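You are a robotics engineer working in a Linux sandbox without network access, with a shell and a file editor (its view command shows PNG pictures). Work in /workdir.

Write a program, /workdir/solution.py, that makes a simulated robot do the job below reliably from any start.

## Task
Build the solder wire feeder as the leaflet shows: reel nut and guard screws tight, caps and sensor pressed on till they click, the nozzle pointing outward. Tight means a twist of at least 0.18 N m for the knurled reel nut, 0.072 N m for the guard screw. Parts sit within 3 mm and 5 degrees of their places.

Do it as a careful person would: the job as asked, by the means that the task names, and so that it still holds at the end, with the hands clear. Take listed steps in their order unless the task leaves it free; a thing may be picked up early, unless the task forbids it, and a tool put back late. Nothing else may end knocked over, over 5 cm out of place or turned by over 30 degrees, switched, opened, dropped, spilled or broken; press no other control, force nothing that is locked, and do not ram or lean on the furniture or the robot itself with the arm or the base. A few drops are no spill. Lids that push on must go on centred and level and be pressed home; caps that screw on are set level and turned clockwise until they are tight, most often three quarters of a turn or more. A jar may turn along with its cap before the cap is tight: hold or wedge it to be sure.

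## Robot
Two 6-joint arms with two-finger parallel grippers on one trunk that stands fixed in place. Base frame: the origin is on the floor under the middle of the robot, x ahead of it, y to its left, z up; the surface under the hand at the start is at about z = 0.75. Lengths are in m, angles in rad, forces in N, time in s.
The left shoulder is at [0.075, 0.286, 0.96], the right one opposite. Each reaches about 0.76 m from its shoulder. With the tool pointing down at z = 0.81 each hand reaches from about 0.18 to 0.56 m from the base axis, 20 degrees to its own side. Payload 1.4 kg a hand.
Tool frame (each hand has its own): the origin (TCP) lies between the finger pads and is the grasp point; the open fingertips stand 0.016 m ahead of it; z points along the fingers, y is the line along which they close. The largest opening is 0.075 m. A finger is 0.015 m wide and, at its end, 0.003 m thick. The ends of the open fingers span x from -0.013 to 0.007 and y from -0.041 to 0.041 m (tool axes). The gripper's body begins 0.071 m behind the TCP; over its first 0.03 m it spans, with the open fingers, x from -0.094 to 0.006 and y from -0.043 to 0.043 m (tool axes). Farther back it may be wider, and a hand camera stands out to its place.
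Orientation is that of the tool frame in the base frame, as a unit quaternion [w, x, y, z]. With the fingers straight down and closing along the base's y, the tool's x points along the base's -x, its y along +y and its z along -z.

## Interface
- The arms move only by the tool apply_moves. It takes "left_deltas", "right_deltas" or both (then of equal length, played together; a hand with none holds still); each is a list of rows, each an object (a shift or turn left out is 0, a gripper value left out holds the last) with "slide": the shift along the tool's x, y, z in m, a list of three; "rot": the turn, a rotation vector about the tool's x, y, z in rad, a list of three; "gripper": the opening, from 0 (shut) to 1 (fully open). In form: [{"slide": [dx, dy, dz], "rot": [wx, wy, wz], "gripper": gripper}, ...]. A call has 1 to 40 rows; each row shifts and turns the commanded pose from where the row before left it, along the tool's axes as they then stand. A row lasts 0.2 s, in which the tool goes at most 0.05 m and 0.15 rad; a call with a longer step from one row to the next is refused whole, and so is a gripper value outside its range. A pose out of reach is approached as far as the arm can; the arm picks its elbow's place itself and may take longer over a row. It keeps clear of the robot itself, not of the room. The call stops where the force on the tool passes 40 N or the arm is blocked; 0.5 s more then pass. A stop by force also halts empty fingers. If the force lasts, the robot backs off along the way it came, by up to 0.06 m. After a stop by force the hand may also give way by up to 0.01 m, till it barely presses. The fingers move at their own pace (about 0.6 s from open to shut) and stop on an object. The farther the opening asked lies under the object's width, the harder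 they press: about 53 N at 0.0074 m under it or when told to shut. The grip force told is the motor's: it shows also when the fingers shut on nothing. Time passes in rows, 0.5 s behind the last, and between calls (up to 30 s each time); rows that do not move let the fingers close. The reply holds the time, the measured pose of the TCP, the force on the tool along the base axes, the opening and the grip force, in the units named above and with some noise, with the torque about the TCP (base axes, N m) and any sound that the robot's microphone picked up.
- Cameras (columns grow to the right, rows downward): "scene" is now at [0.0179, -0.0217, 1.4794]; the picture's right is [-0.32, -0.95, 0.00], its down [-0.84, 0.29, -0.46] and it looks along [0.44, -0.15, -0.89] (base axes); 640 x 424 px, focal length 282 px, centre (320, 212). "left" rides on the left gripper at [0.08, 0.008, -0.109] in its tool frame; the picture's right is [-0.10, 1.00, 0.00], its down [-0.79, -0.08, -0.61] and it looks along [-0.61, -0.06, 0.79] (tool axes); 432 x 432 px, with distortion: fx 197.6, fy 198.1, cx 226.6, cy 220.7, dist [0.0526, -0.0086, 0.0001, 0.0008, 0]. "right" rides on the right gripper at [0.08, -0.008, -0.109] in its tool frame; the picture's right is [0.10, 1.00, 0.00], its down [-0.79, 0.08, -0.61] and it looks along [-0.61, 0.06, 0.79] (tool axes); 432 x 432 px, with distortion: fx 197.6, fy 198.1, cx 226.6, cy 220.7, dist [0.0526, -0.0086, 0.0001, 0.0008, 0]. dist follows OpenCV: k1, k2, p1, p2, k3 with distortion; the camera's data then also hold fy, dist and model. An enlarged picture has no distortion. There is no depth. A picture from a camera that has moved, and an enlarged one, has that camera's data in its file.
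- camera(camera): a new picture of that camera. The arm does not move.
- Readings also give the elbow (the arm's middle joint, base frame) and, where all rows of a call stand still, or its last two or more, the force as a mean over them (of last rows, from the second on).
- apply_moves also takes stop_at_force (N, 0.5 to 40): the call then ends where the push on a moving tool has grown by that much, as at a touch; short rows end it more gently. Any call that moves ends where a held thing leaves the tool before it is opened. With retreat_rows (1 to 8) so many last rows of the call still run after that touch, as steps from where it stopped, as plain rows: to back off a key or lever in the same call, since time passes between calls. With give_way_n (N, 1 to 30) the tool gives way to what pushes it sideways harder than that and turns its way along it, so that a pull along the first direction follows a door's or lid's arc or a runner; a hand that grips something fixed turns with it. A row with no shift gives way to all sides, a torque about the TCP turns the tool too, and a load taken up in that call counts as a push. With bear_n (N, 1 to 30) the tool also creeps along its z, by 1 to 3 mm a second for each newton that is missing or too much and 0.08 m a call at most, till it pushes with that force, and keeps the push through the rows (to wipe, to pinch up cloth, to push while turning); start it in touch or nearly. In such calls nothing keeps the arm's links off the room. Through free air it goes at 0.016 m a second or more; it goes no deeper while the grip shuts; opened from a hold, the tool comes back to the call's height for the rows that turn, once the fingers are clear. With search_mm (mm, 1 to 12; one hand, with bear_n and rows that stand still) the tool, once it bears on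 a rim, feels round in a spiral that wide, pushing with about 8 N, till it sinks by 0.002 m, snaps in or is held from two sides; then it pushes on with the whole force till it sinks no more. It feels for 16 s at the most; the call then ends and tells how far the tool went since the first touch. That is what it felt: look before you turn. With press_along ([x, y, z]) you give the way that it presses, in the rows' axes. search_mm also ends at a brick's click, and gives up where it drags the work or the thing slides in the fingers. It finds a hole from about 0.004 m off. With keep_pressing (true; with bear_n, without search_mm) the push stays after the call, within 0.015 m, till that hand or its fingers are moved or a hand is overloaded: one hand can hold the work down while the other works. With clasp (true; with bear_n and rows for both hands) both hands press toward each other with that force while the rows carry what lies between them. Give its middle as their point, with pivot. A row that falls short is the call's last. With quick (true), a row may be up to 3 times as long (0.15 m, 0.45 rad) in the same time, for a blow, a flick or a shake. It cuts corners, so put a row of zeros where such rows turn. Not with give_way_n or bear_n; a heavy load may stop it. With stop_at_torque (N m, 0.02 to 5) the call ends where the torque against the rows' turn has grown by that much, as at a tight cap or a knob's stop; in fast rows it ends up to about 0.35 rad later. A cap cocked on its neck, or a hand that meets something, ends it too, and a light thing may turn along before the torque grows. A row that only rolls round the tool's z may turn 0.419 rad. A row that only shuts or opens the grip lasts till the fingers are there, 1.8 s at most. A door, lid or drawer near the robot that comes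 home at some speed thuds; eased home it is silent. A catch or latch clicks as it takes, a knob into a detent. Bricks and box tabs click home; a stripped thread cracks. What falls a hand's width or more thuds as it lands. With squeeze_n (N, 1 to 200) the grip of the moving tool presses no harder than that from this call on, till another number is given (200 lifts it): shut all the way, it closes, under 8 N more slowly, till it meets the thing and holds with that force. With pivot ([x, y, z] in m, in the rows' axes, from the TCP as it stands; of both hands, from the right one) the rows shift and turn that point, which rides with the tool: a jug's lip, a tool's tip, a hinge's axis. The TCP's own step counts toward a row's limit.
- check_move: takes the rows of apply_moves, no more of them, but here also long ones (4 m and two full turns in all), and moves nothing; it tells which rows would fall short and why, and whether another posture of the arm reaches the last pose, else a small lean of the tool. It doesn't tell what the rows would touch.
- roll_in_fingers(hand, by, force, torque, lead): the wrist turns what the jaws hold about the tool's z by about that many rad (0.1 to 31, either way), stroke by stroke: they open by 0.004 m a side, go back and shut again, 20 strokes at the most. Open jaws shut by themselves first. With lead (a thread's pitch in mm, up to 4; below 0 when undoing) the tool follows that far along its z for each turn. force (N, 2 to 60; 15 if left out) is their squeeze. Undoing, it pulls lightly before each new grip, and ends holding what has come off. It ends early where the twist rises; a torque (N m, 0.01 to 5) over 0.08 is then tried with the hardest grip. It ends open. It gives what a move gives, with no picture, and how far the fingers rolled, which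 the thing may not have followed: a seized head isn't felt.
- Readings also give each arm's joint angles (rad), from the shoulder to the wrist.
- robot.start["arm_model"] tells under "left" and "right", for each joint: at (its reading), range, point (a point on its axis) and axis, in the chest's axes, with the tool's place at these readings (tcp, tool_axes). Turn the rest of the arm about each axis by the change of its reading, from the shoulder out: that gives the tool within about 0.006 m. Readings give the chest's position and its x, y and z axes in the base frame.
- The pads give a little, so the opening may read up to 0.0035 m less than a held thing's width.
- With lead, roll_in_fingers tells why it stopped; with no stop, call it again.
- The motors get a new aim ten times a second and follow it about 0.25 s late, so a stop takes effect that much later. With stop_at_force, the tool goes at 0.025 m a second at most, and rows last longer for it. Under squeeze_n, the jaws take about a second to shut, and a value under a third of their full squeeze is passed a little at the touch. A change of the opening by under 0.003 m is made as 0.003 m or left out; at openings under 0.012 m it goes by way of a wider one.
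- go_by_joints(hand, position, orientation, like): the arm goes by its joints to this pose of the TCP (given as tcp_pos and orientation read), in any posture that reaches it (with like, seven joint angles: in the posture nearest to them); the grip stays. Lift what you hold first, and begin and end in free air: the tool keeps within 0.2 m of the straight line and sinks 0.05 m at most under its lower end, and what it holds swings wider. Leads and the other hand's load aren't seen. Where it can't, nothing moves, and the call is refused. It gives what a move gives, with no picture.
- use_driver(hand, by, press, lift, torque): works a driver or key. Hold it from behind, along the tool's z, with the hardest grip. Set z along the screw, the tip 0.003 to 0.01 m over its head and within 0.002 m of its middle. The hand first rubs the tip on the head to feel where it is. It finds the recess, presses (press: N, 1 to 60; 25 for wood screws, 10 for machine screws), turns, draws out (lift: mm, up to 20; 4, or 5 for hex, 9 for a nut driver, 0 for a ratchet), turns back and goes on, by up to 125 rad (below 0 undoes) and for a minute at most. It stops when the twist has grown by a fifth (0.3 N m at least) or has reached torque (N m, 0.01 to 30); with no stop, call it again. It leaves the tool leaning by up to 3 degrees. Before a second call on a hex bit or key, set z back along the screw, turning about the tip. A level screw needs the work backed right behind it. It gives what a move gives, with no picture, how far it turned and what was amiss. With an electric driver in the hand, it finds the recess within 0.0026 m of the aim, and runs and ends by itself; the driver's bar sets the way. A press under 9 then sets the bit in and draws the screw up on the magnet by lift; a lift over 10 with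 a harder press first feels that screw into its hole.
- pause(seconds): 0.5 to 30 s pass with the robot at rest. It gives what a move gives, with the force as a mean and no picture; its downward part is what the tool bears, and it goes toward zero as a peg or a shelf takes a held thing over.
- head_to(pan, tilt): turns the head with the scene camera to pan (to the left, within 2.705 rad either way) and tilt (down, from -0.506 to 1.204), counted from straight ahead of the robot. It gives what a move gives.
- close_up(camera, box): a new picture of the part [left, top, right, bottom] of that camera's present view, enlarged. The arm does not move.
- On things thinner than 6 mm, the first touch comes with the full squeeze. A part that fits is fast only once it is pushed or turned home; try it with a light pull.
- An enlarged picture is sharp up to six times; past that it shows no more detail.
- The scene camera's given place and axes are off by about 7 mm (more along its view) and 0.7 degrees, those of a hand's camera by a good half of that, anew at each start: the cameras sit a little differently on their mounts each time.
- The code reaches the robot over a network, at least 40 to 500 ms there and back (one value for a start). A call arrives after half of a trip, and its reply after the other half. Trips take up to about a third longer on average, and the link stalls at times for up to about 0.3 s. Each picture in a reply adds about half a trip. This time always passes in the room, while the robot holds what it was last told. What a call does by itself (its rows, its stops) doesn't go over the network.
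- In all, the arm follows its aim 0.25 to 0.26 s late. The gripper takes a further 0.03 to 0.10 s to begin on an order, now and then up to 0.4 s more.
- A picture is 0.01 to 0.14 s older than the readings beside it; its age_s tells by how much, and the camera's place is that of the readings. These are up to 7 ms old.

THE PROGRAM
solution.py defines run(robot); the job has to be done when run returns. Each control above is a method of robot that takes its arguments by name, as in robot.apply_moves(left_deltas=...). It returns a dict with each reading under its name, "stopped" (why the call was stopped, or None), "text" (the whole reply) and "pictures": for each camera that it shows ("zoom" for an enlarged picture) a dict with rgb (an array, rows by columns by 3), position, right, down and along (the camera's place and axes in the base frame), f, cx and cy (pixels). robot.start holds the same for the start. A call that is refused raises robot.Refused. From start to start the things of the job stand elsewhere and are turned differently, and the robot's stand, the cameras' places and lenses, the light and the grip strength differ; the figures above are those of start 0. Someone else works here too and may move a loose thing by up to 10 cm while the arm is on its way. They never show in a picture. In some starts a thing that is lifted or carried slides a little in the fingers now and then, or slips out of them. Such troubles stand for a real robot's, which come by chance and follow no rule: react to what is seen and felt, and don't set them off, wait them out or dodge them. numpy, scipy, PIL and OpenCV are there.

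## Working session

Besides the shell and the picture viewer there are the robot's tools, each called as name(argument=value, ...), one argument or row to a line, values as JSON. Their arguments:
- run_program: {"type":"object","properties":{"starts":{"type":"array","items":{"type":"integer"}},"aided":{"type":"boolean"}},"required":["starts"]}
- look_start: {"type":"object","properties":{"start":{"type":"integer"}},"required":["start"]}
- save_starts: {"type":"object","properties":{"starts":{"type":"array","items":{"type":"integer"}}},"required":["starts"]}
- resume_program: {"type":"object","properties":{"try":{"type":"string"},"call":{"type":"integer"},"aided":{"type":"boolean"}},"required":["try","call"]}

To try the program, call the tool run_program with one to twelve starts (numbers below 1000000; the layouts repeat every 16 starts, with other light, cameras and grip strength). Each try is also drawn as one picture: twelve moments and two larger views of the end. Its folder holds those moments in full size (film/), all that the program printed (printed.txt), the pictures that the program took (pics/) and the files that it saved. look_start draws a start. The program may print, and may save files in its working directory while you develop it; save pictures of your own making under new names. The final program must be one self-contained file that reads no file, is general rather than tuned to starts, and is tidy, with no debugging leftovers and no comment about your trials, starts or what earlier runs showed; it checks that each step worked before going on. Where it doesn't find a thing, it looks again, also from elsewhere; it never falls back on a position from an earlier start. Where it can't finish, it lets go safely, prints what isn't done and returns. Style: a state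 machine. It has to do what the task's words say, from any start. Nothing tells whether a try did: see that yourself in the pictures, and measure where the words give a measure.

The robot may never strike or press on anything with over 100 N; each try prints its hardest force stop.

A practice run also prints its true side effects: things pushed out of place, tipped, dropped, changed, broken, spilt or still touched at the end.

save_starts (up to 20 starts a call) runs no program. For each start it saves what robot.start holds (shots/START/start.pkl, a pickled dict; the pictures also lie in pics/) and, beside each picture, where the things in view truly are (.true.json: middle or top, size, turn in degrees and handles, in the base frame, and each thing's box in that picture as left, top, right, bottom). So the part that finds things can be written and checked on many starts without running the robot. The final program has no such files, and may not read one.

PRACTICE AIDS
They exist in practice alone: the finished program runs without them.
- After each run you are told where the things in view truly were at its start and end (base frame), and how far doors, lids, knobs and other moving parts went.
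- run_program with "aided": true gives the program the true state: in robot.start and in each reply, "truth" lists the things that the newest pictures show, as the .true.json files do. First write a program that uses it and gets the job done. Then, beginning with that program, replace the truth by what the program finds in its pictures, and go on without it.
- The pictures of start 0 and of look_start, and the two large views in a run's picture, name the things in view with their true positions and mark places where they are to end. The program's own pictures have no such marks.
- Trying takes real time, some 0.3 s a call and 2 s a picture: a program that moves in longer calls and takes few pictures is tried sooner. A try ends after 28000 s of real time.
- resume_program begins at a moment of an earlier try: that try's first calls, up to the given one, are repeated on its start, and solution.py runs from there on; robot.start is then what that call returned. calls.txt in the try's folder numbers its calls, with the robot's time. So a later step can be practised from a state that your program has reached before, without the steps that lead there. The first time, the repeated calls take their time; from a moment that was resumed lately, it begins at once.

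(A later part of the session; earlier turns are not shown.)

```bash
cd /workdir; cat src/d_models.py src/e_find.py
```

```text
# ---------------------------------------------------------------- the kit (mm)

DECK = 46
SPINDLE, CONNECTOR, INLET_POCKET, NOZZLE_POCKET = (-76, 0), (-24, 0), (10, 0), (84, 0)
ROUND_SHAFT, HEX_SHAFT = (46, -12.3), (46, 12.3)
POSTS = (46, -36), (46, 36)


def chassis_shape():
    solids = [np.vstack([rectangle(230, 96, DECK - 0.8, corner=5), rectangle(228.4, 94.4, DECK, corner=4.2)]),
              cylinder(28, DECK, DECK + 2, SPINDLE), cylinder(16, DECK, DECK + 54.5, SPINDLE, 1),
              cylinder(8, DECK + 52.5, DECK + 66, SPINDLE, 1), block(7.7, 13.6, DECK, DECK + 8, CONNECTOR, 0.8)]
    marks = [rectangle(16.2, 24.2, DECK, at) for at in (INLET_POCKET, NOZZLE_POCKET)]
    marks.append(circle(6, DECK + 66.01, SPINDLE))
    for shaft, post in zip((ROUND_SHAFT, HEX_SHAFT), POSTS):
        solids += [cylinder(14, DECK, DECK + 4, shaft), cylinder(7, DECK, DECK + 23.5, shaft, 1),
                   np.vstack([circle(10, DECK, post), cylinder(10, DECK, DECK + 32.5, post, 1)])]
        marks += [circle(5.3, DECK + 32.5, post), circle(5, DECK + 23.5, shaft)]
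    return Shape(solids, marks, [block(226, 92, 0, DECK - 2)], spacing=1.5)


def finger_shape(side):
    """One finger in the tool frame, with the jaws shut."""
    seam = [(-30.1, 0.7, -10.8), (4.8, 0.7, -10.8), (5.2, 2, -10.8), (5.2, 7.7, -10.8), (-26.1, 5.7, -10.8)]
    tip = [(4.8, -0.1, 16), (-5.5, -0.1, 16), (5.1, 1.3, 16.7), (5.1, 2.9, 16.7), (-5.5, 2.9, 16.1), (-18.5, 0.3, 4.2)]
    root = [(-52.7, 1.6, -40), (4.8, 1.6, -40), (5.2, 2.9, -40), (5.2, 19.8, -40), (-48.7, 13.8, -40)]
    return [np.array(seam + end) * (1, side, 1) + (2.2, 0, 0) for end in (tip, root)]


@lru_cache(64)
def jaws_shape(width):
    """The fingers at an opening in mm; their bases and the gripper's body only hide things."""
    bases = [np.vstack([rectangle(72, 18, -40, (-28, side * (width / 2 + 11))),
                        rectangle(72, 38, -56, (-28, side * (width / 2 + 19))),
                        rectangle(72, 60, -71, (-28, side * (width / 2 + 5)))]) for side in (1, -1)]
    shape = Shape([solid + (0, side * width / 2, 0) for side in (1, -1) for solid in finger_shape(side)],
                  hidden=bases + [block(102, 90, -110, -60, (-43, 0))], spacing=0.7)
    shape.keep((abs(shape.point[:, 2] + 10.8 * MM) > 1e-6) & (shape.point[:, 2] > -34 * MM))
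    return shape


def ring_shape(diameter, height, bevel, *rims):
    marks = [circle(rim, height) for rim in rims] + [circle(rim, 0)[::-1] for rim in rims]
    return Shape([cylinder(diameter, 0, height, bevel=bevel)], marks)


def along_x(points, z):
    """Points given about the z axis, laid along a level axis at that height."""
    return apply(shift(0, 0, z) @ ry(pi / 2), points)


CHASSIS = chassis_shape()
DECK_PLATE = Shape([block(230, 96, DECK - 1, DECK)], spacing=3)
TOOL_STAND = Shape([block(70, 191, 0, 71, (0, -42)), block(42, 42, 117, 226, (0, 0), 4, 6),
                    cylinder(29, 95, 197, (0, -83), 5, 16), block(33, 83, 0, 20, (-100, -7), 1.5),
                    block(22, 111, 0, 2, (-100, -7))], spacing=2.5)


def upright(frame):
    return frame[2, 2] > 0.9


ROUND = 24
X, Y = np.eye(3)[:2]


class Kind:
    """A kind of part, upright on its origin.

    colour: typical log ratios of green to red, green to blue and brightness, against the bench's.
    folds: in how many turned places it looks and works the same.
    widths: what the fingers hold, along x and along y (one number if round, 0 where they can't).
    tips: how far above its foot the fingertips go. handle: the height of the middle of what they hold.
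    rests: which of its axes may point up when it lies about, the usual one first.
    tilt_cost: how much it matters that the hand is upright when it is fitted."""

    def __init__(self, name, shape, colour, folds, widths, tips, rests=(UP,), handle=None, tilt_cost=2.0):
        self.name, self.shape, self.colour, self.folds = name, shape, np.array(colour), folds
        self.widths, self.tips, self.tilt_cost = np.array(widths) * MM, tips * MM, tilt_cost
        self.handle = UP * (shape.middle[2] if handle is None else handle * MM)
        self.ups = [unit(np.array(up, float)) for up in rests]
        self.rests = [self.resting(up) for up in self.ups]

    def yaws(self, frame):
        """The turns to try when looking for it in that rest."""
        return radians(np.arange(0, 360 / self.folds - 4 if upright(frame) else 360, 6 if self.shape.radius > 0.05 else 12))

    def mismatch(self, colour):
        """How far a colour is from this kind's; about 1 is usual."""
        spread = (0.09, 0.09, 0.3) + 0.2 * abs(self.colour - (-0.47, -0.11, 0)) * (1, 1, 0)
        return norm((colour - self.colour) / spread)

    def resting(self, up):
        """Its pose when it lies with that axis up and its handle over the origin."""
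        frame = pose(turn_onto(up, UP)) @ shift(*-self.handle)
        return shift(0, 0, -apply(frame, self.shape.cloud)[:, 2].min()) @ frame

    def nearest_turn(self, frame, other):
        """Of the poses that look the same as this one, that nearest to the other."""
        turn = frame[:3, :3].T @ other[:3, :3]
        spin = np.arctan2(turn[1, 0] - turn[0, 1], turn[0, 0] + turn[1, 1])
        return frame @ rz(spin if self.folds == ROUND else spin - wrap(spin, 2 * pi / self.folds))

    def closings(self, up):
        """The level lines along which the fingers can close on it in that rest, and its widths there."""
        if len(self.widths) > 1:
            return [(axis, width) for axis, width in zip((X, Y), self.widths) if width and abs(axis @ up) < 0.2]
        axes = apply(rz(radians(np.arange(0, 180, 15))), X) if abs(up[2]) > 0.9 else [unit(np.cross(up, UP))]
        return [(axis, self.widths[0]) for axis in axes]

    def steadiness(self, up, axis):
        """How far it can lean about a level axis in that rest and still fall back."""
        rest = self.resting(up)
        cloud = apply(rest, self.shape.cloud)
        foot = cloud[cloud[:, 2] < MM] @ np.cross(axis, UP)
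        return np.arctan2(np.ptp(foot) / 2, apply(rest, self.handle)[2])

    def rests_from(self, up):
        """The known rest nearest to that one, and those that it may be turned into on the way to upright."""
        now = max(self.ups, key=lambda other: other @ up)
        return [now] + [other for other in self.ups if other[2] > now[2] + 0.5]


DISC = Kind("brake disc", ring_shape(40, 8, 0.4, 18), (-0.83, 0.21, -0.13), ROUND, [40], 1.8)
COLLAR = Kind("collar", ring_shape(32, 10, 0.6, 18), (-0.78, -0.78, 0), ROUND, [32], 2.2)
NUT = Kind("reel nut", ring_shape(28, 15, 0.7, 10.2, 27.2), (-0.48, -0.15, -0.85), ROUND, [28], 4)
PINCH_ROLLER = Kind("pinch roller", ring_shape(24, 12, 0.8, 9, 14.7), (-1.2, -0.05, -0.24), ROUND, [24], 2.5)
DRIVE_ROLLER = Kind("drive roller", Shape([cylinder(24, 0, 12, bevel=0.3)],
                                          [circle(11.8, 12, sides=6), circle(23.35, 12), circle(11.8, 0, sides=6)[::-1]]),
                    (-0.63, 0.75, 0), 6, [24], 2.5)
REEL = Kind("reel", Shape([cylinder(56, 0, 2, bevel=0.3), cylinder(56, 34, 36, bevel=0.3), cylinder(47.5, 2, 34)],
                          [circle(18.2, 36), circle(18.2, 0)[::-1]]), (-0.48, -0.09, 0.7), ROUND, [56], 14)
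CAP = Kind("roller cap", Shape([np.vstack([circle(12.4, 0), circle(13, 0.3), circle(13, 8.8), circle(10.6, 10)])],
                               [circle(10.6, 10)], spacing=0.7), (-0.47, -0.11, 0.58), ROUND, [13], 2.5)
INLET = Kind("inlet guide", Shape([block(14, 22, 0, 28, bevel=0.6)]), (-0.68, 1.25, 0), 2, [14, 22], 14)
NOZZLE = Kind("nozzle", Shape([block(14, 22, 0, 28, bevel=0.6),
                               along_x(np.vstack([circle(5, 10, sides=16), circle(2.4, 30, sides=16)]), 19.5)],
                              hidden=[along_x(cylinder(9, 7, 10, sides=6), 19.5)]),
              (-0.44, -0.12, -0.62), 1, [0, 22], 14)
SENSOR = Kind("sensor", Shape([block(16, 28, 0, 11.8, bevel=0.6)] +
                              [block(16, 10, 11.8, 22, (0, y), 0.6) for y in (9, -9)]),
              (-0.46, -0.14, 0.23), 2, [16, 28], 6, (X, UP))
GUARD = Kind("guard", Shape([block(46, 92, 0, 8, bevel=0.3, corner=4.7)],
                            [rectangle(28, 44.4, 8)] + [circle(5.4, 8, (0, y)) for y in (36, -36)]),
             (-1.0, 0.72, 0.04), 2, [46, 0], 2)
SCREW = Kind("guard screw", Shape([np.vstack([circle(8.6, 12), circle(8.6, 15), circle(6.6, 16)]),
                                   cylinder(4, 0, 12, bevel=0.4)], spacing=0.5),
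             (-0.36, -0.09, 0.06), ROUND, [8.6], 13, [(1, 0, 0.2)], handle=14, tilt_cost=0)
KINDS = DISC, COLLAR, NUT, PINCH_ROLLER, DRIVE_ROLLER, REEL, CAP, INLET, NOZZLE, SENSOR, GUARD, SCREW


class Step:
    """A part's place on the chassis. Its foot meets the chassis at entry and ends at seat, in mm over the deck.

    A part with a pitch is let go at start and turned down from there to that torque; one that clicks is pressed."""

    def __init__(self, kind, at, entry, seat, clicks=False, start=None, pitch=0.0, torque=0.0):
        self.kind, self.at, self.clicks, self.pitch, self.torque = kind, at, clicks, pitch, torque
        self.entry, self.seat, self.start = entry * MM, seat * MM, (seat if start is None else start) * MM

    def place(self, chassis, height):
        return chassis @ shift(*np.multiply((*self.at, DECK), MM)) @ shift(z=height)

    def goals(self, chassis):
        return self.place(chassis, self.start) @ rz(np.arange(self.kind.folds) * 2 * pi / self.kind.folds)


STEPS = [Step(PINCH_ROLLER, ROUND_SHAFT, 23.5, 4), Step(DRIVE_ROLLER, HEX_SHAFT, 23.5, 4),
         Step(CAP, ROUND_SHAFT, 23.5, 16.5, clicks=True), Step(CAP, HEX_SHAFT, 23.5, 16.5, clicks=True),
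         Step(SENSOR, CONNECTOR, 8, 0, clicks=True), Step(INLET, INLET_POCKET, 0, -8), Step(NOZZLE, NOZZLE_POCKET, 0, -8),
         Step(GUARD, (46, 0), 32.5, 29.5),
         *(Step(SCREW, post, 37.5, 25.5, start=32.5, pitch=0.7, torque=0.12) for post in POSTS),
         Step(DISC, SPINDLE, 66, 2), Step(REEL, SPINDLE, 66, 10), Step(COLLAR, SPINDLE, 66, 46),
         Step(NUT, SPINDLE, 66, 56, start=62, pitch=1.25, torque=0.3)]


# ---------------------------------------------------------------- finding things

def sweep(view, shape, frame, yaws, span, others=()):
    """The places near a pose where a shape matches at each of some turns about its origin, best first."""
    found = [slide_match(view, shape, turned(frame, rz(yaw), frame[:3, 3]), others, span) for yaw in yaws]
    return [frame for frame, _ in sorted(found, key=lambda match: -match[1])]


def best_fit(view, shape, guesses, leeway, span, others=(), reach=10):
    fits = []
    for guess in guesses:
        start, _ = slide_match(view, shape, guess, others, span)
        rough = Fit([view], shape, start, leeway, others, reach=reach)
        fits.append(Fit([view], shape, rough.pose, leeway, others, expected=start, reach=4))
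    return max(fits, key=lambda fit: fit.quality)


SURVEY_LEEWAY = (0.02, 0.02, 0.012, 0.012, 0.012, 0.1)


def find_chassis(coarse, fine, level, others):
    middle = coarse.on_level(coarse.size / 2, level)
    plates = sweep(coarse, DECK_PLATE, shift(*middle), radians(np.arange(0, 180, 3)), 0.65)[:2]
    guesses = [plate @ rz(yaw) for plate in plates for yaw in (0, pi)]
    return best_fit(fine, CHASSIS, guesses, SURVEY_LEEWAY, 0.01, others)


def find_tool_stand(coarse, fine, level):
    yellow = blobs((coarse.tints[..., 1] > 0.9) & (coarse.tints[..., 0] > -0.4), 100)
    if not yellow:
        return None
    driver = coarse.on_level(yellow[0].mean(0), level + 0.17) - 0.17 * UP
    guesses = sweep(coarse, TOOL_STAND, shift(*driver), radians(np.arange(0, 360, 5)), 0.04)[:2]
    return best_fit(fine, TOOL_STAND, guesses, SURVEY_LEEWAY, 0.01)


def bench_outline(view, level):
    """The corners of the convex part of the bench top that this view shows."""
    patches = blobs(grown(grown(view.green, -3), 3), 0.03 * view.green.size)
    return view.on_level(cv2.convexHull(np.vstack(patches))[:, 0], level)


def colour_of(view, inside):
    """The tints of the pixels inside that aren't bench, against those of the bench around them."""
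    own, around = inside & ~view.green, view.green & ~inside
    if own.sum() < 6 or around.sum() < 6:
        return None
    return np.median(view.tints[own], axis=0) - np.median(view.tints[around], axis=0)


def likeness(view, kind, fit, others):
    """How well a part lying on the bench in the fitted pose explains the picture, from 0 to 1."""
    part, mm = [(kind.shape, fit.pose)], view.scale(fit.pose[:3, 3]) * MM
    inside, known = view.mask(part, -0.4 * mm), view.mask(others, 1.5 * mm)
    ring = view.mask(part, 3.5 * mm) & ~view.mask(part, 1.5 * mm) & ~known
    if (inside & ~known).sum() > 0.25 * inside.sum():
        inside &= ~known
    colour = colour_of(view, inside)
    if colour is None or not ring.any():
        return 0.0
    filled = min(1.0, (~view.green[inside]).mean() / 0.65)
    shown = min(1.0, fit.length / (view.outline(kind.shape, fit.pose)[3].sum() + 1) / 0.5)
    return fit.quality * filled * shown * view.green[ring].mean() / (1 + (kind.mismatch(colour) / 3) ** 4)


def fit_lying(view, kind, frame, span, others, yaws=None, height_doubt=0.003):
    """A part near that pose on the bench, at whatever turn: its likeness and pose."""
    middle = apply(frame, kind.shape.middle)
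    half = (kind.shape.radius + span + 0.008) * view.scale(middle)
    view = view.cut(view.pixel(middle) - half, view.pixel(middle) + half)
    frames = [turned(frame, rz(yaw), middle) for yaw in (kind.yaws(frame) if yaws is None else yaws)]
    matches = sorted((slide_match(view, kind.shape, frame, others, span) for frame in frames), key=lambda m: -m[1])
    guesses = [standing(view, kind.shape, match, apply(frame, kind.shape.cloud)[:, 2].min()) for match, _ in matches[:3]]
    yaw_doubt = 1e-4 if kind.folds == ROUND and upright(frame) else 0.2
    fit = best_fit(view, kind.shape, guesses, (0.01, 0.01, height_doubt, 0.008, 0.008, yaw_doubt), 0.002, others,
                   reach=np.clip(1.5 * MM * view.scale(middle), 3, 10))
    return likeness(view, kind, fit, others), fit.pose


def fit_held(view, kind, expected, tool, others):
    """A part between the fingers, near where it is expected."""
    axes = expected[:3, :3] if kind.folds != ROUND else None
    leeway = (0.002, 0.0005, 0.002, 0.008, 0.02, 0.05 if kind.folds == 6 else 0.008)
    rough = Fit([view], kind.shape, expected, leeway, others, axes=tool[:3, :3], reach=14)
    return Fit([view], kind.shape, rough.pose, leeway, others, expected, tool[:3, :3], reach=4)


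def standing(view, shape, frame, level):
    """That pose, slid along the line of sight till the shape stands on that level."""
    ray = apply(frame, shape.middle) - view.eye
    return shift(*ray * (level - apply(frame, shape.cloud)[:, 2].min()) / min(ray[2], -0.01)) @ frame


def within_reach(point):
    return min(norm(point[:2] - shoulder(side)[:2]) for side in (1, -1)) < 0.72 and abs(point[1]) < 0.68


def find_parts(view, kinds, bench, others):
    """The parts of these kinds on the bench outline, as (likeness, kind, pose), and the mask of what is left."""
    level, found, others, tried = bench[0, 2], [], list(others), set()
    mm = view.scale(view.on_level(view.size / 2, level)) * MM
    for _ in range(2):
        left = view.cover([bench], -1.5 * mm) & ~view.green & ~view.mask(others, 2 * mm)
        for patch in blobs(left, 12 * mm ** 2):
            if patch.tobytes() in tried or np.ptp(patch, axis=0).max() > 150 * mm or not within_reach(
                    view.on_level(patch.mean(0), level)):
                continue
            tried.add(patch.tobytes())
            best = max(readings_of(view, kinds, patch, level, others), key=lambda one: one[0], default=(0,))
            if best[0] > 0.4:
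                found.append(best)
                others.append((best[1].shape, best[2], 0.0))
    return sorted(found, key=lambda one: -one[0]), left & ~view.mask(others, 2 * mm)


def readings_of(view, kinds, patch, level, others):
    """What a patch in the picture may be."""
    low, high = patch.min(0), patch.max(0)
    near = view.cut(low - 25, high + 25)
    inside = cv2.fillPoly(np.zeros(near.green.shape, np.uint8), [np.int32(patch + near.centre - view.centre)], 1)
    colour = colour_of(near, inside > 0)
    for kind in kinds:
        if colour is None or kind.mismatch(colour) > 4:
            continue
        for rest in kind.rests:
            height = apply(rest, kind.shape.middle)[2]
            frame = shift(*view.on_level((low + high) / 2, level + height) - apply(rest, kind.shape.middle)) @ rest
            size = cv2.contourArea(cv2.convexHull(np.float32(view.pixel(apply(frame, kind.shape.cloud)))))
            if 0.2 < inside.sum() / size < 2.5:
                span = abs(norm(high - low) / 2 / view.scale(frame[:3, 3]) - kind.shape.radius) + 0.005
                score, place = fit_lying(view, kind, frame, span, others)
                yield score, kind, place
```

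```bash
cd /workdir; cat src/f_arm.py src/g_room.py
```

```text
# ---------------------------------------------------------------- the arms

SIDES = {"right": 1, "left": -1}
LIMITS = np.array([(-1.2, 2.2), (-1.535, 2.059), (0.42, 3.054), (-1.535, 1.535), (0.035, 3.106), (-2.059, 2.059)])
PARKED = np.array([-1.0, 0.0, 1.65, 1.45, pi / 2, -0.5])
UPPER_ARM, FOREARM, WRIST_DROP, WRIST = 0.264, (0.245, 0, 0.06), 0.074, (-0.044, 0, -0.1663)
DOWN = ry(pi)
FULLY_OPEN = 0.075
ROW_SLIDE, ROW_TURN, MOST_ROWS = 0.049, 0.148, 40


def shoulder(side):
    return np.array([0.06, -side * 0.3, 0.96])


def forward(side, joints):
    q = np.moveaxis(joints, -1, 0)
    return (shift(*shoulder(side)) @ rz(side * q[0]) @ shift(0.02) @ ry(q[1]) @ shift(z=UPPER_ARM) @ ry(q[2] - pi / 2)
            @ shift(*FOREARM) @ ry(q[3] - pi / 2) @ shift(z=-WRIST_DROP) @ rx(side * (pi / 2 - q[4]))
            @ rz(-side * q[5]) @ shift(*WRIST) @ DOWN)


def inverse(side, tools):
    """Joint angles for tool poses; a pose out of reach gives angles beyond the limits."""
    wrist = apply(tools, WRIST) - shoulder(side)
    swing, fore = heading(wrist), norm(FOREARM)
    m = rz(-swing) @ tools @ DOWN
    pitch = np.arctan2(m[..., 0, 2], m[..., 2, 2])
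    out = norm(wrist[..., :2], axis=-1) - 0.02 + WRIST_DROP * sin(pitch)
    up = wrist[..., 2] + WRIST_DROP * cos(pitch)
    span = np.hypot(out, up).clip(0.02, UPPER_ARM + fore - 1e-6)
    lift = np.arctan2(out, up) - np.arccos((UPPER_ARM ** 2 + span ** 2 - fore ** 2) / (2 * UPPER_ARM * span))
    elbow = (np.arccos((span ** 2 - UPPER_ARM ** 2 - fore ** 2) / (2 * UPPER_ARM * fore))
             + np.arctan2(FOREARM[2], FOREARM[0]))
    return np.stack([side * swing, lift, elbow, pitch - lift - elbow + pi,
                     pi / 2 + side * np.arcsin(m[..., 1, 2].clip(-1, 1)),
                     -side * np.arctan2(m[..., 1, 0], m[..., 1, 1])], -1)


def slack(joints):
    """How far each joint is from its nearer limit."""
    return np.minimum(joints - LIMITS[:, 0], LIMITS[:, 1] - joints)


def pointing(azimuth, tilt):
    """The tool with its jaws closing level and its fingers tilted from straight down toward that azimuth."""
    return rz(azimuth) @ ry(-tilt) @ DOWN


def small_pose(values):
    return pose(rot(values[3:]), values[:3])


def camera_pose(picture):
    axes = np.array([picture["right"], picture["down"], picture["along"]]).T
    return pose(Rotation.from_matrix(axes).as_matrix(), picture["position"])


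class Link:
    """The robot and the latest of each of its readings."""

    def __init__(self, robot):
        self.robot, self.reply = robot, robot.start

    def __call__(self, control, **arguments):
        reply = getattr(self.robot, control)(**arguments)
        self.reply = {**self.reply, **reply}
        return reply


class Arm:
    """One arm. Poses are those of the real tool: the readings, corrected by offsets of the joints and the tool."""

    def __init__(self, link, name, calibration):
        self.link, self.name, self.side, self.calibration = link, name, SIDES[name], calibration
        self.lens = {key: value for key, value in link.reply["pictures"][name].items() if key != "rgb"}
        self.mount = self.given_mount = inv(self.read) @ camera_pose(self.lens)
        self.aim = self.read

    def reading(self, what):
        return np.array(self.link.reply[f"{self.name}_{what}"])

    @property
    def offsets(self):
        return self.calibration.state[self.calibration.share(self.name)]

    @property
    def read(self):
        return pose(Rotation.from_quat(np.roll(self.reading("orientation"), -1)).as_matrix(), self.reading("tcp_pos"))

    @property
    def joints(self):
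        return inverse(self.side, self.read)

    @property
    def width(self):
        return float(self.reading("gripper_width"))

    @property
    def tool(self):
        return self.tool_at(self.joints)

    def tool_at(self, joints, offsets=None):
        offsets = self.offsets if offsets is None else offsets
        return forward(self.side, joints + offsets[:6]) @ small_pose(offsets[6:])

    def solve(self, tools):
        return inverse(self.side, tools @ inv(small_pose(self.offsets[6:]))) - self.offsets[:6]

    def nearest(self, tools):
        return self.solve(tools).clip(LIMITS[:, 0] + 0.01, LIMITS[:, 1] - 0.01)

    def jaws(self, margin=0.5 * MM):
        return jaws_shape(round(self.width / MM)), self.tool, margin

    def line(self, start, end):
        """The joint angles along the straight way between two poses."""
        return self.nearest(np.array([blend(start, end, share) for share in np.linspace(0, 1, 12)]))

    def rows(self, legs, pace=1.0):
        """Rows along legs of joint angles, eased at the ends of each; the aim moves on with them."""
        rows = []
        for leg in legs:
            poses = forward(self.side, leg)
            effort = np.cumsum([0] + [max(np.divide(gap(a, b), (ROW_SLIDE, ROW_TURN))) + 1e-9
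                                      for a, b in zip(poses, poses[1:])])
            speed = np.ones(int(effort[-1] / pace + 1.6))
            speed[[0, -1]] = 0.45, 0.3
            marks = np.cumsum(speed) / speed.sum() * effort[-1]
            for goal in forward(self.side, np.array([np.interp(marks, effort, q) for q in leg.T]).T):
                count, start = int(max(np.divide(gap(self.aim, goal), (ROW_SLIDE, ROW_TURN)))) + 1, self.aim
                for k in range(count):
                    step = inv(self.aim) @ blend(start, goal, (k + 1) / count)
                    rows.append({"slide": step[:3, 3].tolist(), "rot": rotvec(step).tolist()})
                    self.aim = self.aim @ step
        return rows

    def play(self, rows, touching=False, **options):
        """Send rows; true if they all ran. Only while touching is the aim kept apart from the readings."""
        for first in range(0, len(rows), MOST_ROWS):
            stopped = self.link("apply_moves", **{self.name + "_deltas": rows[first:first + MOST_ROWS]},
                                **options)["stopped"]
            if stopped:
                break
        if stopped or not touching:
            self.aim = self.read
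        return not stopped

    def travel(self, legs, opening=None, pace=1.0):
        rows = self.rows(legs, pace)
        if opening is not None:
            rows[0]["gripper"] = min(opening / FULLY_OPEN, 1.0)
        return self.play(rows)

    def glide(self, goal, pace=0.6, touching=False, **options):
        start = self.tool_at(inverse(self.side, self.aim))
        return self.play(self.rows([self.line(start, goal)], pace), touching, **options)

    def settle(self, goal, within, tries=3):
        """Go to a pose in free air and correct what the soft joints leave; true if it got near."""
        for _ in range(tries):
            distance, angle = gap(self.tool, goal)
            if distance < within and angle < 0.012 or not self.glide(goal):
                break
        return gap(self.tool, goal)[0] < within + 1.5 * MM

    def grip(self, opening, **options):
        self.play([{"gripper": float(np.clip(opening / FULLY_OPEN, 0, 1))}], True, **options)
        return self.width

    def look(self, points, border=0.0):
        """An enlarged picture of these points and a border round them."""
        seen = apply(inv(self.tool @ self.mount), points)
        flat = seen[:, :2] / seen[:, 2:].clip(0.02)
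        pixels = flat * (1 + self.lens["dist"][0] * (flat ** 2).sum(1, keepdims=True).clip(0, 2)) * self.lens["f"]
        pixels = (pixels + (self.lens["cx"], self.lens["cy"])).clip(0, 432)
        half = int(np.clip(np.ptp(pixels, axis=0).max() / 2 + border * self.lens["f"] / seen[:, 2].mean(), 36, 200))
        u, v = np.clip((pixels.min(0) + pixels.max(0)) / 2, half, 432 - half).astype(int).tolist()
        picture = self.link("close_up", camera=self.name, box=[u - half, v - half, u + half, v + half])["pictures"]["zoom"]
        read = camera_pose(picture) @ inv(self.given_mount)
        self.link.reply[self.name + "_tcp_pos"] = read[:3, 3]
        self.link.reply[self.name + "_orientation"] = np.roll(Rotation.from_matrix(read[:3, :3]).as_quat(), 1)
        return View(picture, self.tool @ self.mount)

    def find_camera(self):
        """Work out how the camera sits from how it sees the open fingers."""
        views = [self.look(apply(self.tool, [(0, side * self.width / 2, -0.005)]), 0.03) for side in (1, -1)]
        jaws, tool, _ = self.jaws()
        start = blend(*(slide_match(view, jaws, tool, (), 0.008)[0] for view in views), 0.5)
        for reach in (14, 5):
            fit = Fit(views, jaws, start, (0.004,) * 3 + (0.006,) * 3, expected=tool, reach=reach)
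            start = fit.pose
        if fit.quality > 0.4:
            self.mount = inv(fit.pose) @ tool @ self.mount
        return fit.quality > 0.4


class Calibration:
    """A Kalman filter over both arms' offsets, the bench's level and the place of the chassis."""

    ARM_DOUBT = np.r_[radians([1.2, 0.7, 0.7, 2, 2, 2]), [0.003] * 3, [0.008] * 3]
    PLAY = np.r_[[0.0006] * 3, [0.0035] * 3]

    def __init__(self):
        self.state = np.r_[np.zeros(24), 0.75, 0, 0, 0]
        self.doubt = np.diag(np.r_[self.ARM_DOUBT, self.ARM_DOUBT, 0.003, 0, 0, 0] ** 2)

    @staticmethod
    def share(name):
        return slice(0, 12) if name == "right" else slice(12, 24)

    @property
    def level(self):
        return self.state[24]

    def chassis(self, state=None):
        level, x, y, yaw = (self.state if state is None else state)[24:]
        return shift(x, y, level) @ rz(yaw)

    def place_chassis(self, frame, distance, angle):
        self.state[25:] = *frame[:2, 3], heading(frame[:, 0])
        self.loosen(distance, angle)

    def loosen(self, distance, angle):
        self.doubt[25:, 25:] += np.diag(np.square([distance, distance, angle]))

    def learn(self, arm, fit):
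        """Take in a fit of the chassis to a picture from where the arm stands."""
        joints, seen, share = arm.joints, inv(arm.tool) @ fit.pose, self.share(arm.name)

        def miss(state):
            one, two = arm.tool_at(joints, state[share]) @ seen, self.chassis(state)
            return np.r_[apply(one, CHASSIS.middle) - apply(two, CHASSIS.middle), rotvec(one @ inv(two))]

        now = miss(self.state)
        slope = np.array([miss(self.state + step) - now for step in 1e-5 * np.eye(len(self.state))]).T / 1e-5
        play = slope[:, share][:, 6:] * self.PLAY
        gain = self.doubt @ slope.T @ inv(slope @ self.doubt @ slope.T + play @ play.T + 4 * fit.doubt)
        self.state -= gain @ now
        self.doubt -= gain @ slope @ self.doubt
        self.doubt = (self.doubt + self.doubt.T) / 2


# ---------------------------------------------------------------- keeping clear

def finger_points():
    """Points on the two faces of the finger on the +y side, with the jaws shut."""
    points = []
    for z in (16, 13, 9, 4, -1, -6, -11, -17, -23, -29, -35, -41, -48, -56):
        back = np.interp(z, (-56, -40, -11, 4, 16), (-64, -51, -28, -16.5, -3.3))
        thick = np.interp(z, (-56, -40, -11, 16), (38, 20, 8, 3))
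        points += [(x, y, z) for x in np.linspace(back, 7.4, int((7.4 - back) / 6.5) + 2) for y in (0, thick)]
    return np.array(points) * MM


def box_points(low, high):
    """Points on the faces of a box."""
    grid = np.stack(np.meshgrid(*(np.linspace(a, b, int((b - a) / 17) + 2) for a, b in zip(low, high))), -1)
    points = grid.reshape(-1, 3)
    return points[((points == low) | (points == high)).any(1)] * MM


FINGER = finger_points()
BODY = np.vstack([box_points((-90, -40, -105), (4, 40, -71)), box_points((-90, -40, -52), (-60, 40, -52)),
                  box_points((-72, -28, -240), (-16, 28, -120)), box_points((76, -20, -135), (102, 20, -109)),
                  box_points((10, -10, -135), (70, 10, -135))])
LINE_OF_SIGHT = np.linspace((10, 0, -12), (70, 0, -110), 14) * MM
TRUNK = Shape([block(300, 560, 0, 700, (-90, 0))] + [cylinder(100, 0, 700, (60, y), sides=12) for y in (300, -300)],
              spacing=200)


def fingers(opening):
    return np.vstack([(FINGER + (0, opening / 2, 0)) * (1, side, 1) for side in (1, -1)])


def slabs_of(things):
    """Each solid of each thing as its outline from above and the height of its top."""
    solids = [apply(frame, solid) for shape, frame, *_ in things for solid in shape.corners]
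    return [(cv2.convexHull(np.float32(solid[:, :2]))[:, 0], solid[:, 2].max()) for solid in solids]


def slabs_of_clutter(view, mask, level):
    """Unknown patches in a picture, taken for heaps with steep sides."""
    mm = view.scale(view.on_level(view.size / 2, level)) * MM
    mask = grown(grown(mask, -3 * mm), 3 * mm)
    inside = cv2.distanceTransform(np.uint8(mask), cv2.DIST_L2, 3) / mm
    depths = 0, 5, 10, 20, 35, 55, 80, 110, 140
    return [(view.on_level(line[::3], level)[:, :2], level + 2.2 * upper * MM)
            for depth, upper in zip(depths, depths[1:]) for line in blobs(inside > depth, 20)]


class Relief:
    """How high things stand, on grids that widen them by 1, 3, 6, 12 and 24 mm."""

    CORNER, EXTENT = np.array([-0.1, -0.85]), np.array([1.1, 1.6])
    CELLS = {1: MM, 3: MM, 6: 2 * MM, 12: 4 * MM, 24: 8 * MM}

    def __init__(self, level, slabs):
        self.level, self.layers = level, {}
        for margin, cell in self.CELLS.items():
            heights = np.full(np.int32(self.EXTENT / cell), level + (margin > 6) * 4 * MM, np.float32)
            for outline, top in sorted(slabs, key=lambda slab: slab[1]):
                cv2.fillPoly(heights, [np.int32((outline - self.CORNER) / cell)[:, ::-1]], float(top + margin * MM / 2))
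            self.layers[margin] = cv2.dilate(heights, disc(round(margin * MM / cell)))

    def height(self, points, margin):
        layer = self.layers[margin]
        i, j = (((points[..., k] - self.CORNER[k]) / self.CELLS[margin]).astype(np.int32).clip(0, layer.shape[k] - 1)
                for k in (0, 1))
        return layer[i, j]

    def hit(self, points, margin):
        """For each cloud of points, whether one of them is within that margin of something."""
        return (self.height(points, margin) > points[..., 2]).any(-1)

    def crowding(self, tools, opening):
        """What it costs to have the gripper at each pose: nothing in the open, endless in a collision."""
        cost = np.zeros(len(tools))
        for points, tolls in ((BODY, {12: np.inf, 24: 0.3}), (fingers(opening), {1: np.inf, 3: 1.0, 6: 0.3}),
                              (LINE_OF_SIGHT, {1: 1.0})):
            for chosen in np.array_split(np.flatnonzero(cost < np.inf), len(tools) // 1000 + 1):
                cloud = apply(np.float32(tools[chosen]), points)
                for margin, toll in tolls.items():
                    cost[chosen] += np.where(self.hit(cloud, margin), toll, 0)
        return cost

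    def cost(self, arm, tools, opening, rise):
        """What it costs that arm to come down to each pose from that much above it."""
        flat = tools.reshape(-1, 4, 4)
        cost = np.maximum(strain(arm, flat), strain(arm, shift(z=rise) @ flat))
        reached = cost < np.inf
        cost[reached] += self.crowding(flat[reached], opening)
        return cost.reshape(tools.shape[:-2])

    def route(self, arm, goal, opening, load=np.zeros((0, 3))):
        """Legs of joint angles to the goal's: up, across and down, no higher than needed."""
        start, best = arm.joints, (np.inf, None)
        ends, hand = arm.tool_at(np.array([start, goal])), np.vstack([fingers(opening), load])
        for height in self.level + np.array([0, 0.06, 0.085, 0.11, 0.135, 0.16, 0.2, 0.25, 0.3]):
            up, down = (arm.line(end, shift(z=max(height - end[2, 3], 0)) @ end) for end in ends)
            up[0], down[0] = start, goal
            legs, hits = [up, np.linspace(up[-1], down[-1], 40), down[::-1]], 0
            for leg, margins in zip(legs, ((1, 6), (12, 24), (1, 6))):
                tools = arm.tool_at(leg)
                hits += sum(self.hit(apply(tools, points), margin).sum() + 20 * self.hit(apply(tools, points), 1).sum()
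                            for points, margin in zip((hand, BODY), margins))
            best = min(best, (hits, [leg for leg in legs if np.ptp(leg, axis=0).max() > 0.015] or legs[1:2]),
                       key=lambda one: one[0])
            if not hits:
                break
        return best[1]


def strain(arm, tools):
    """What it costs an arm to hold each pose: more near the joints' limits, endless beyond."""
    room = slack(arm.solve(tools))
    return np.where(room.min(-1) > 0.03, np.exp(-room.clip(0) / (0.1, 0.1, 0.2, 0.06, 0.3, 0.15)).sum(-1), np.inf)
```

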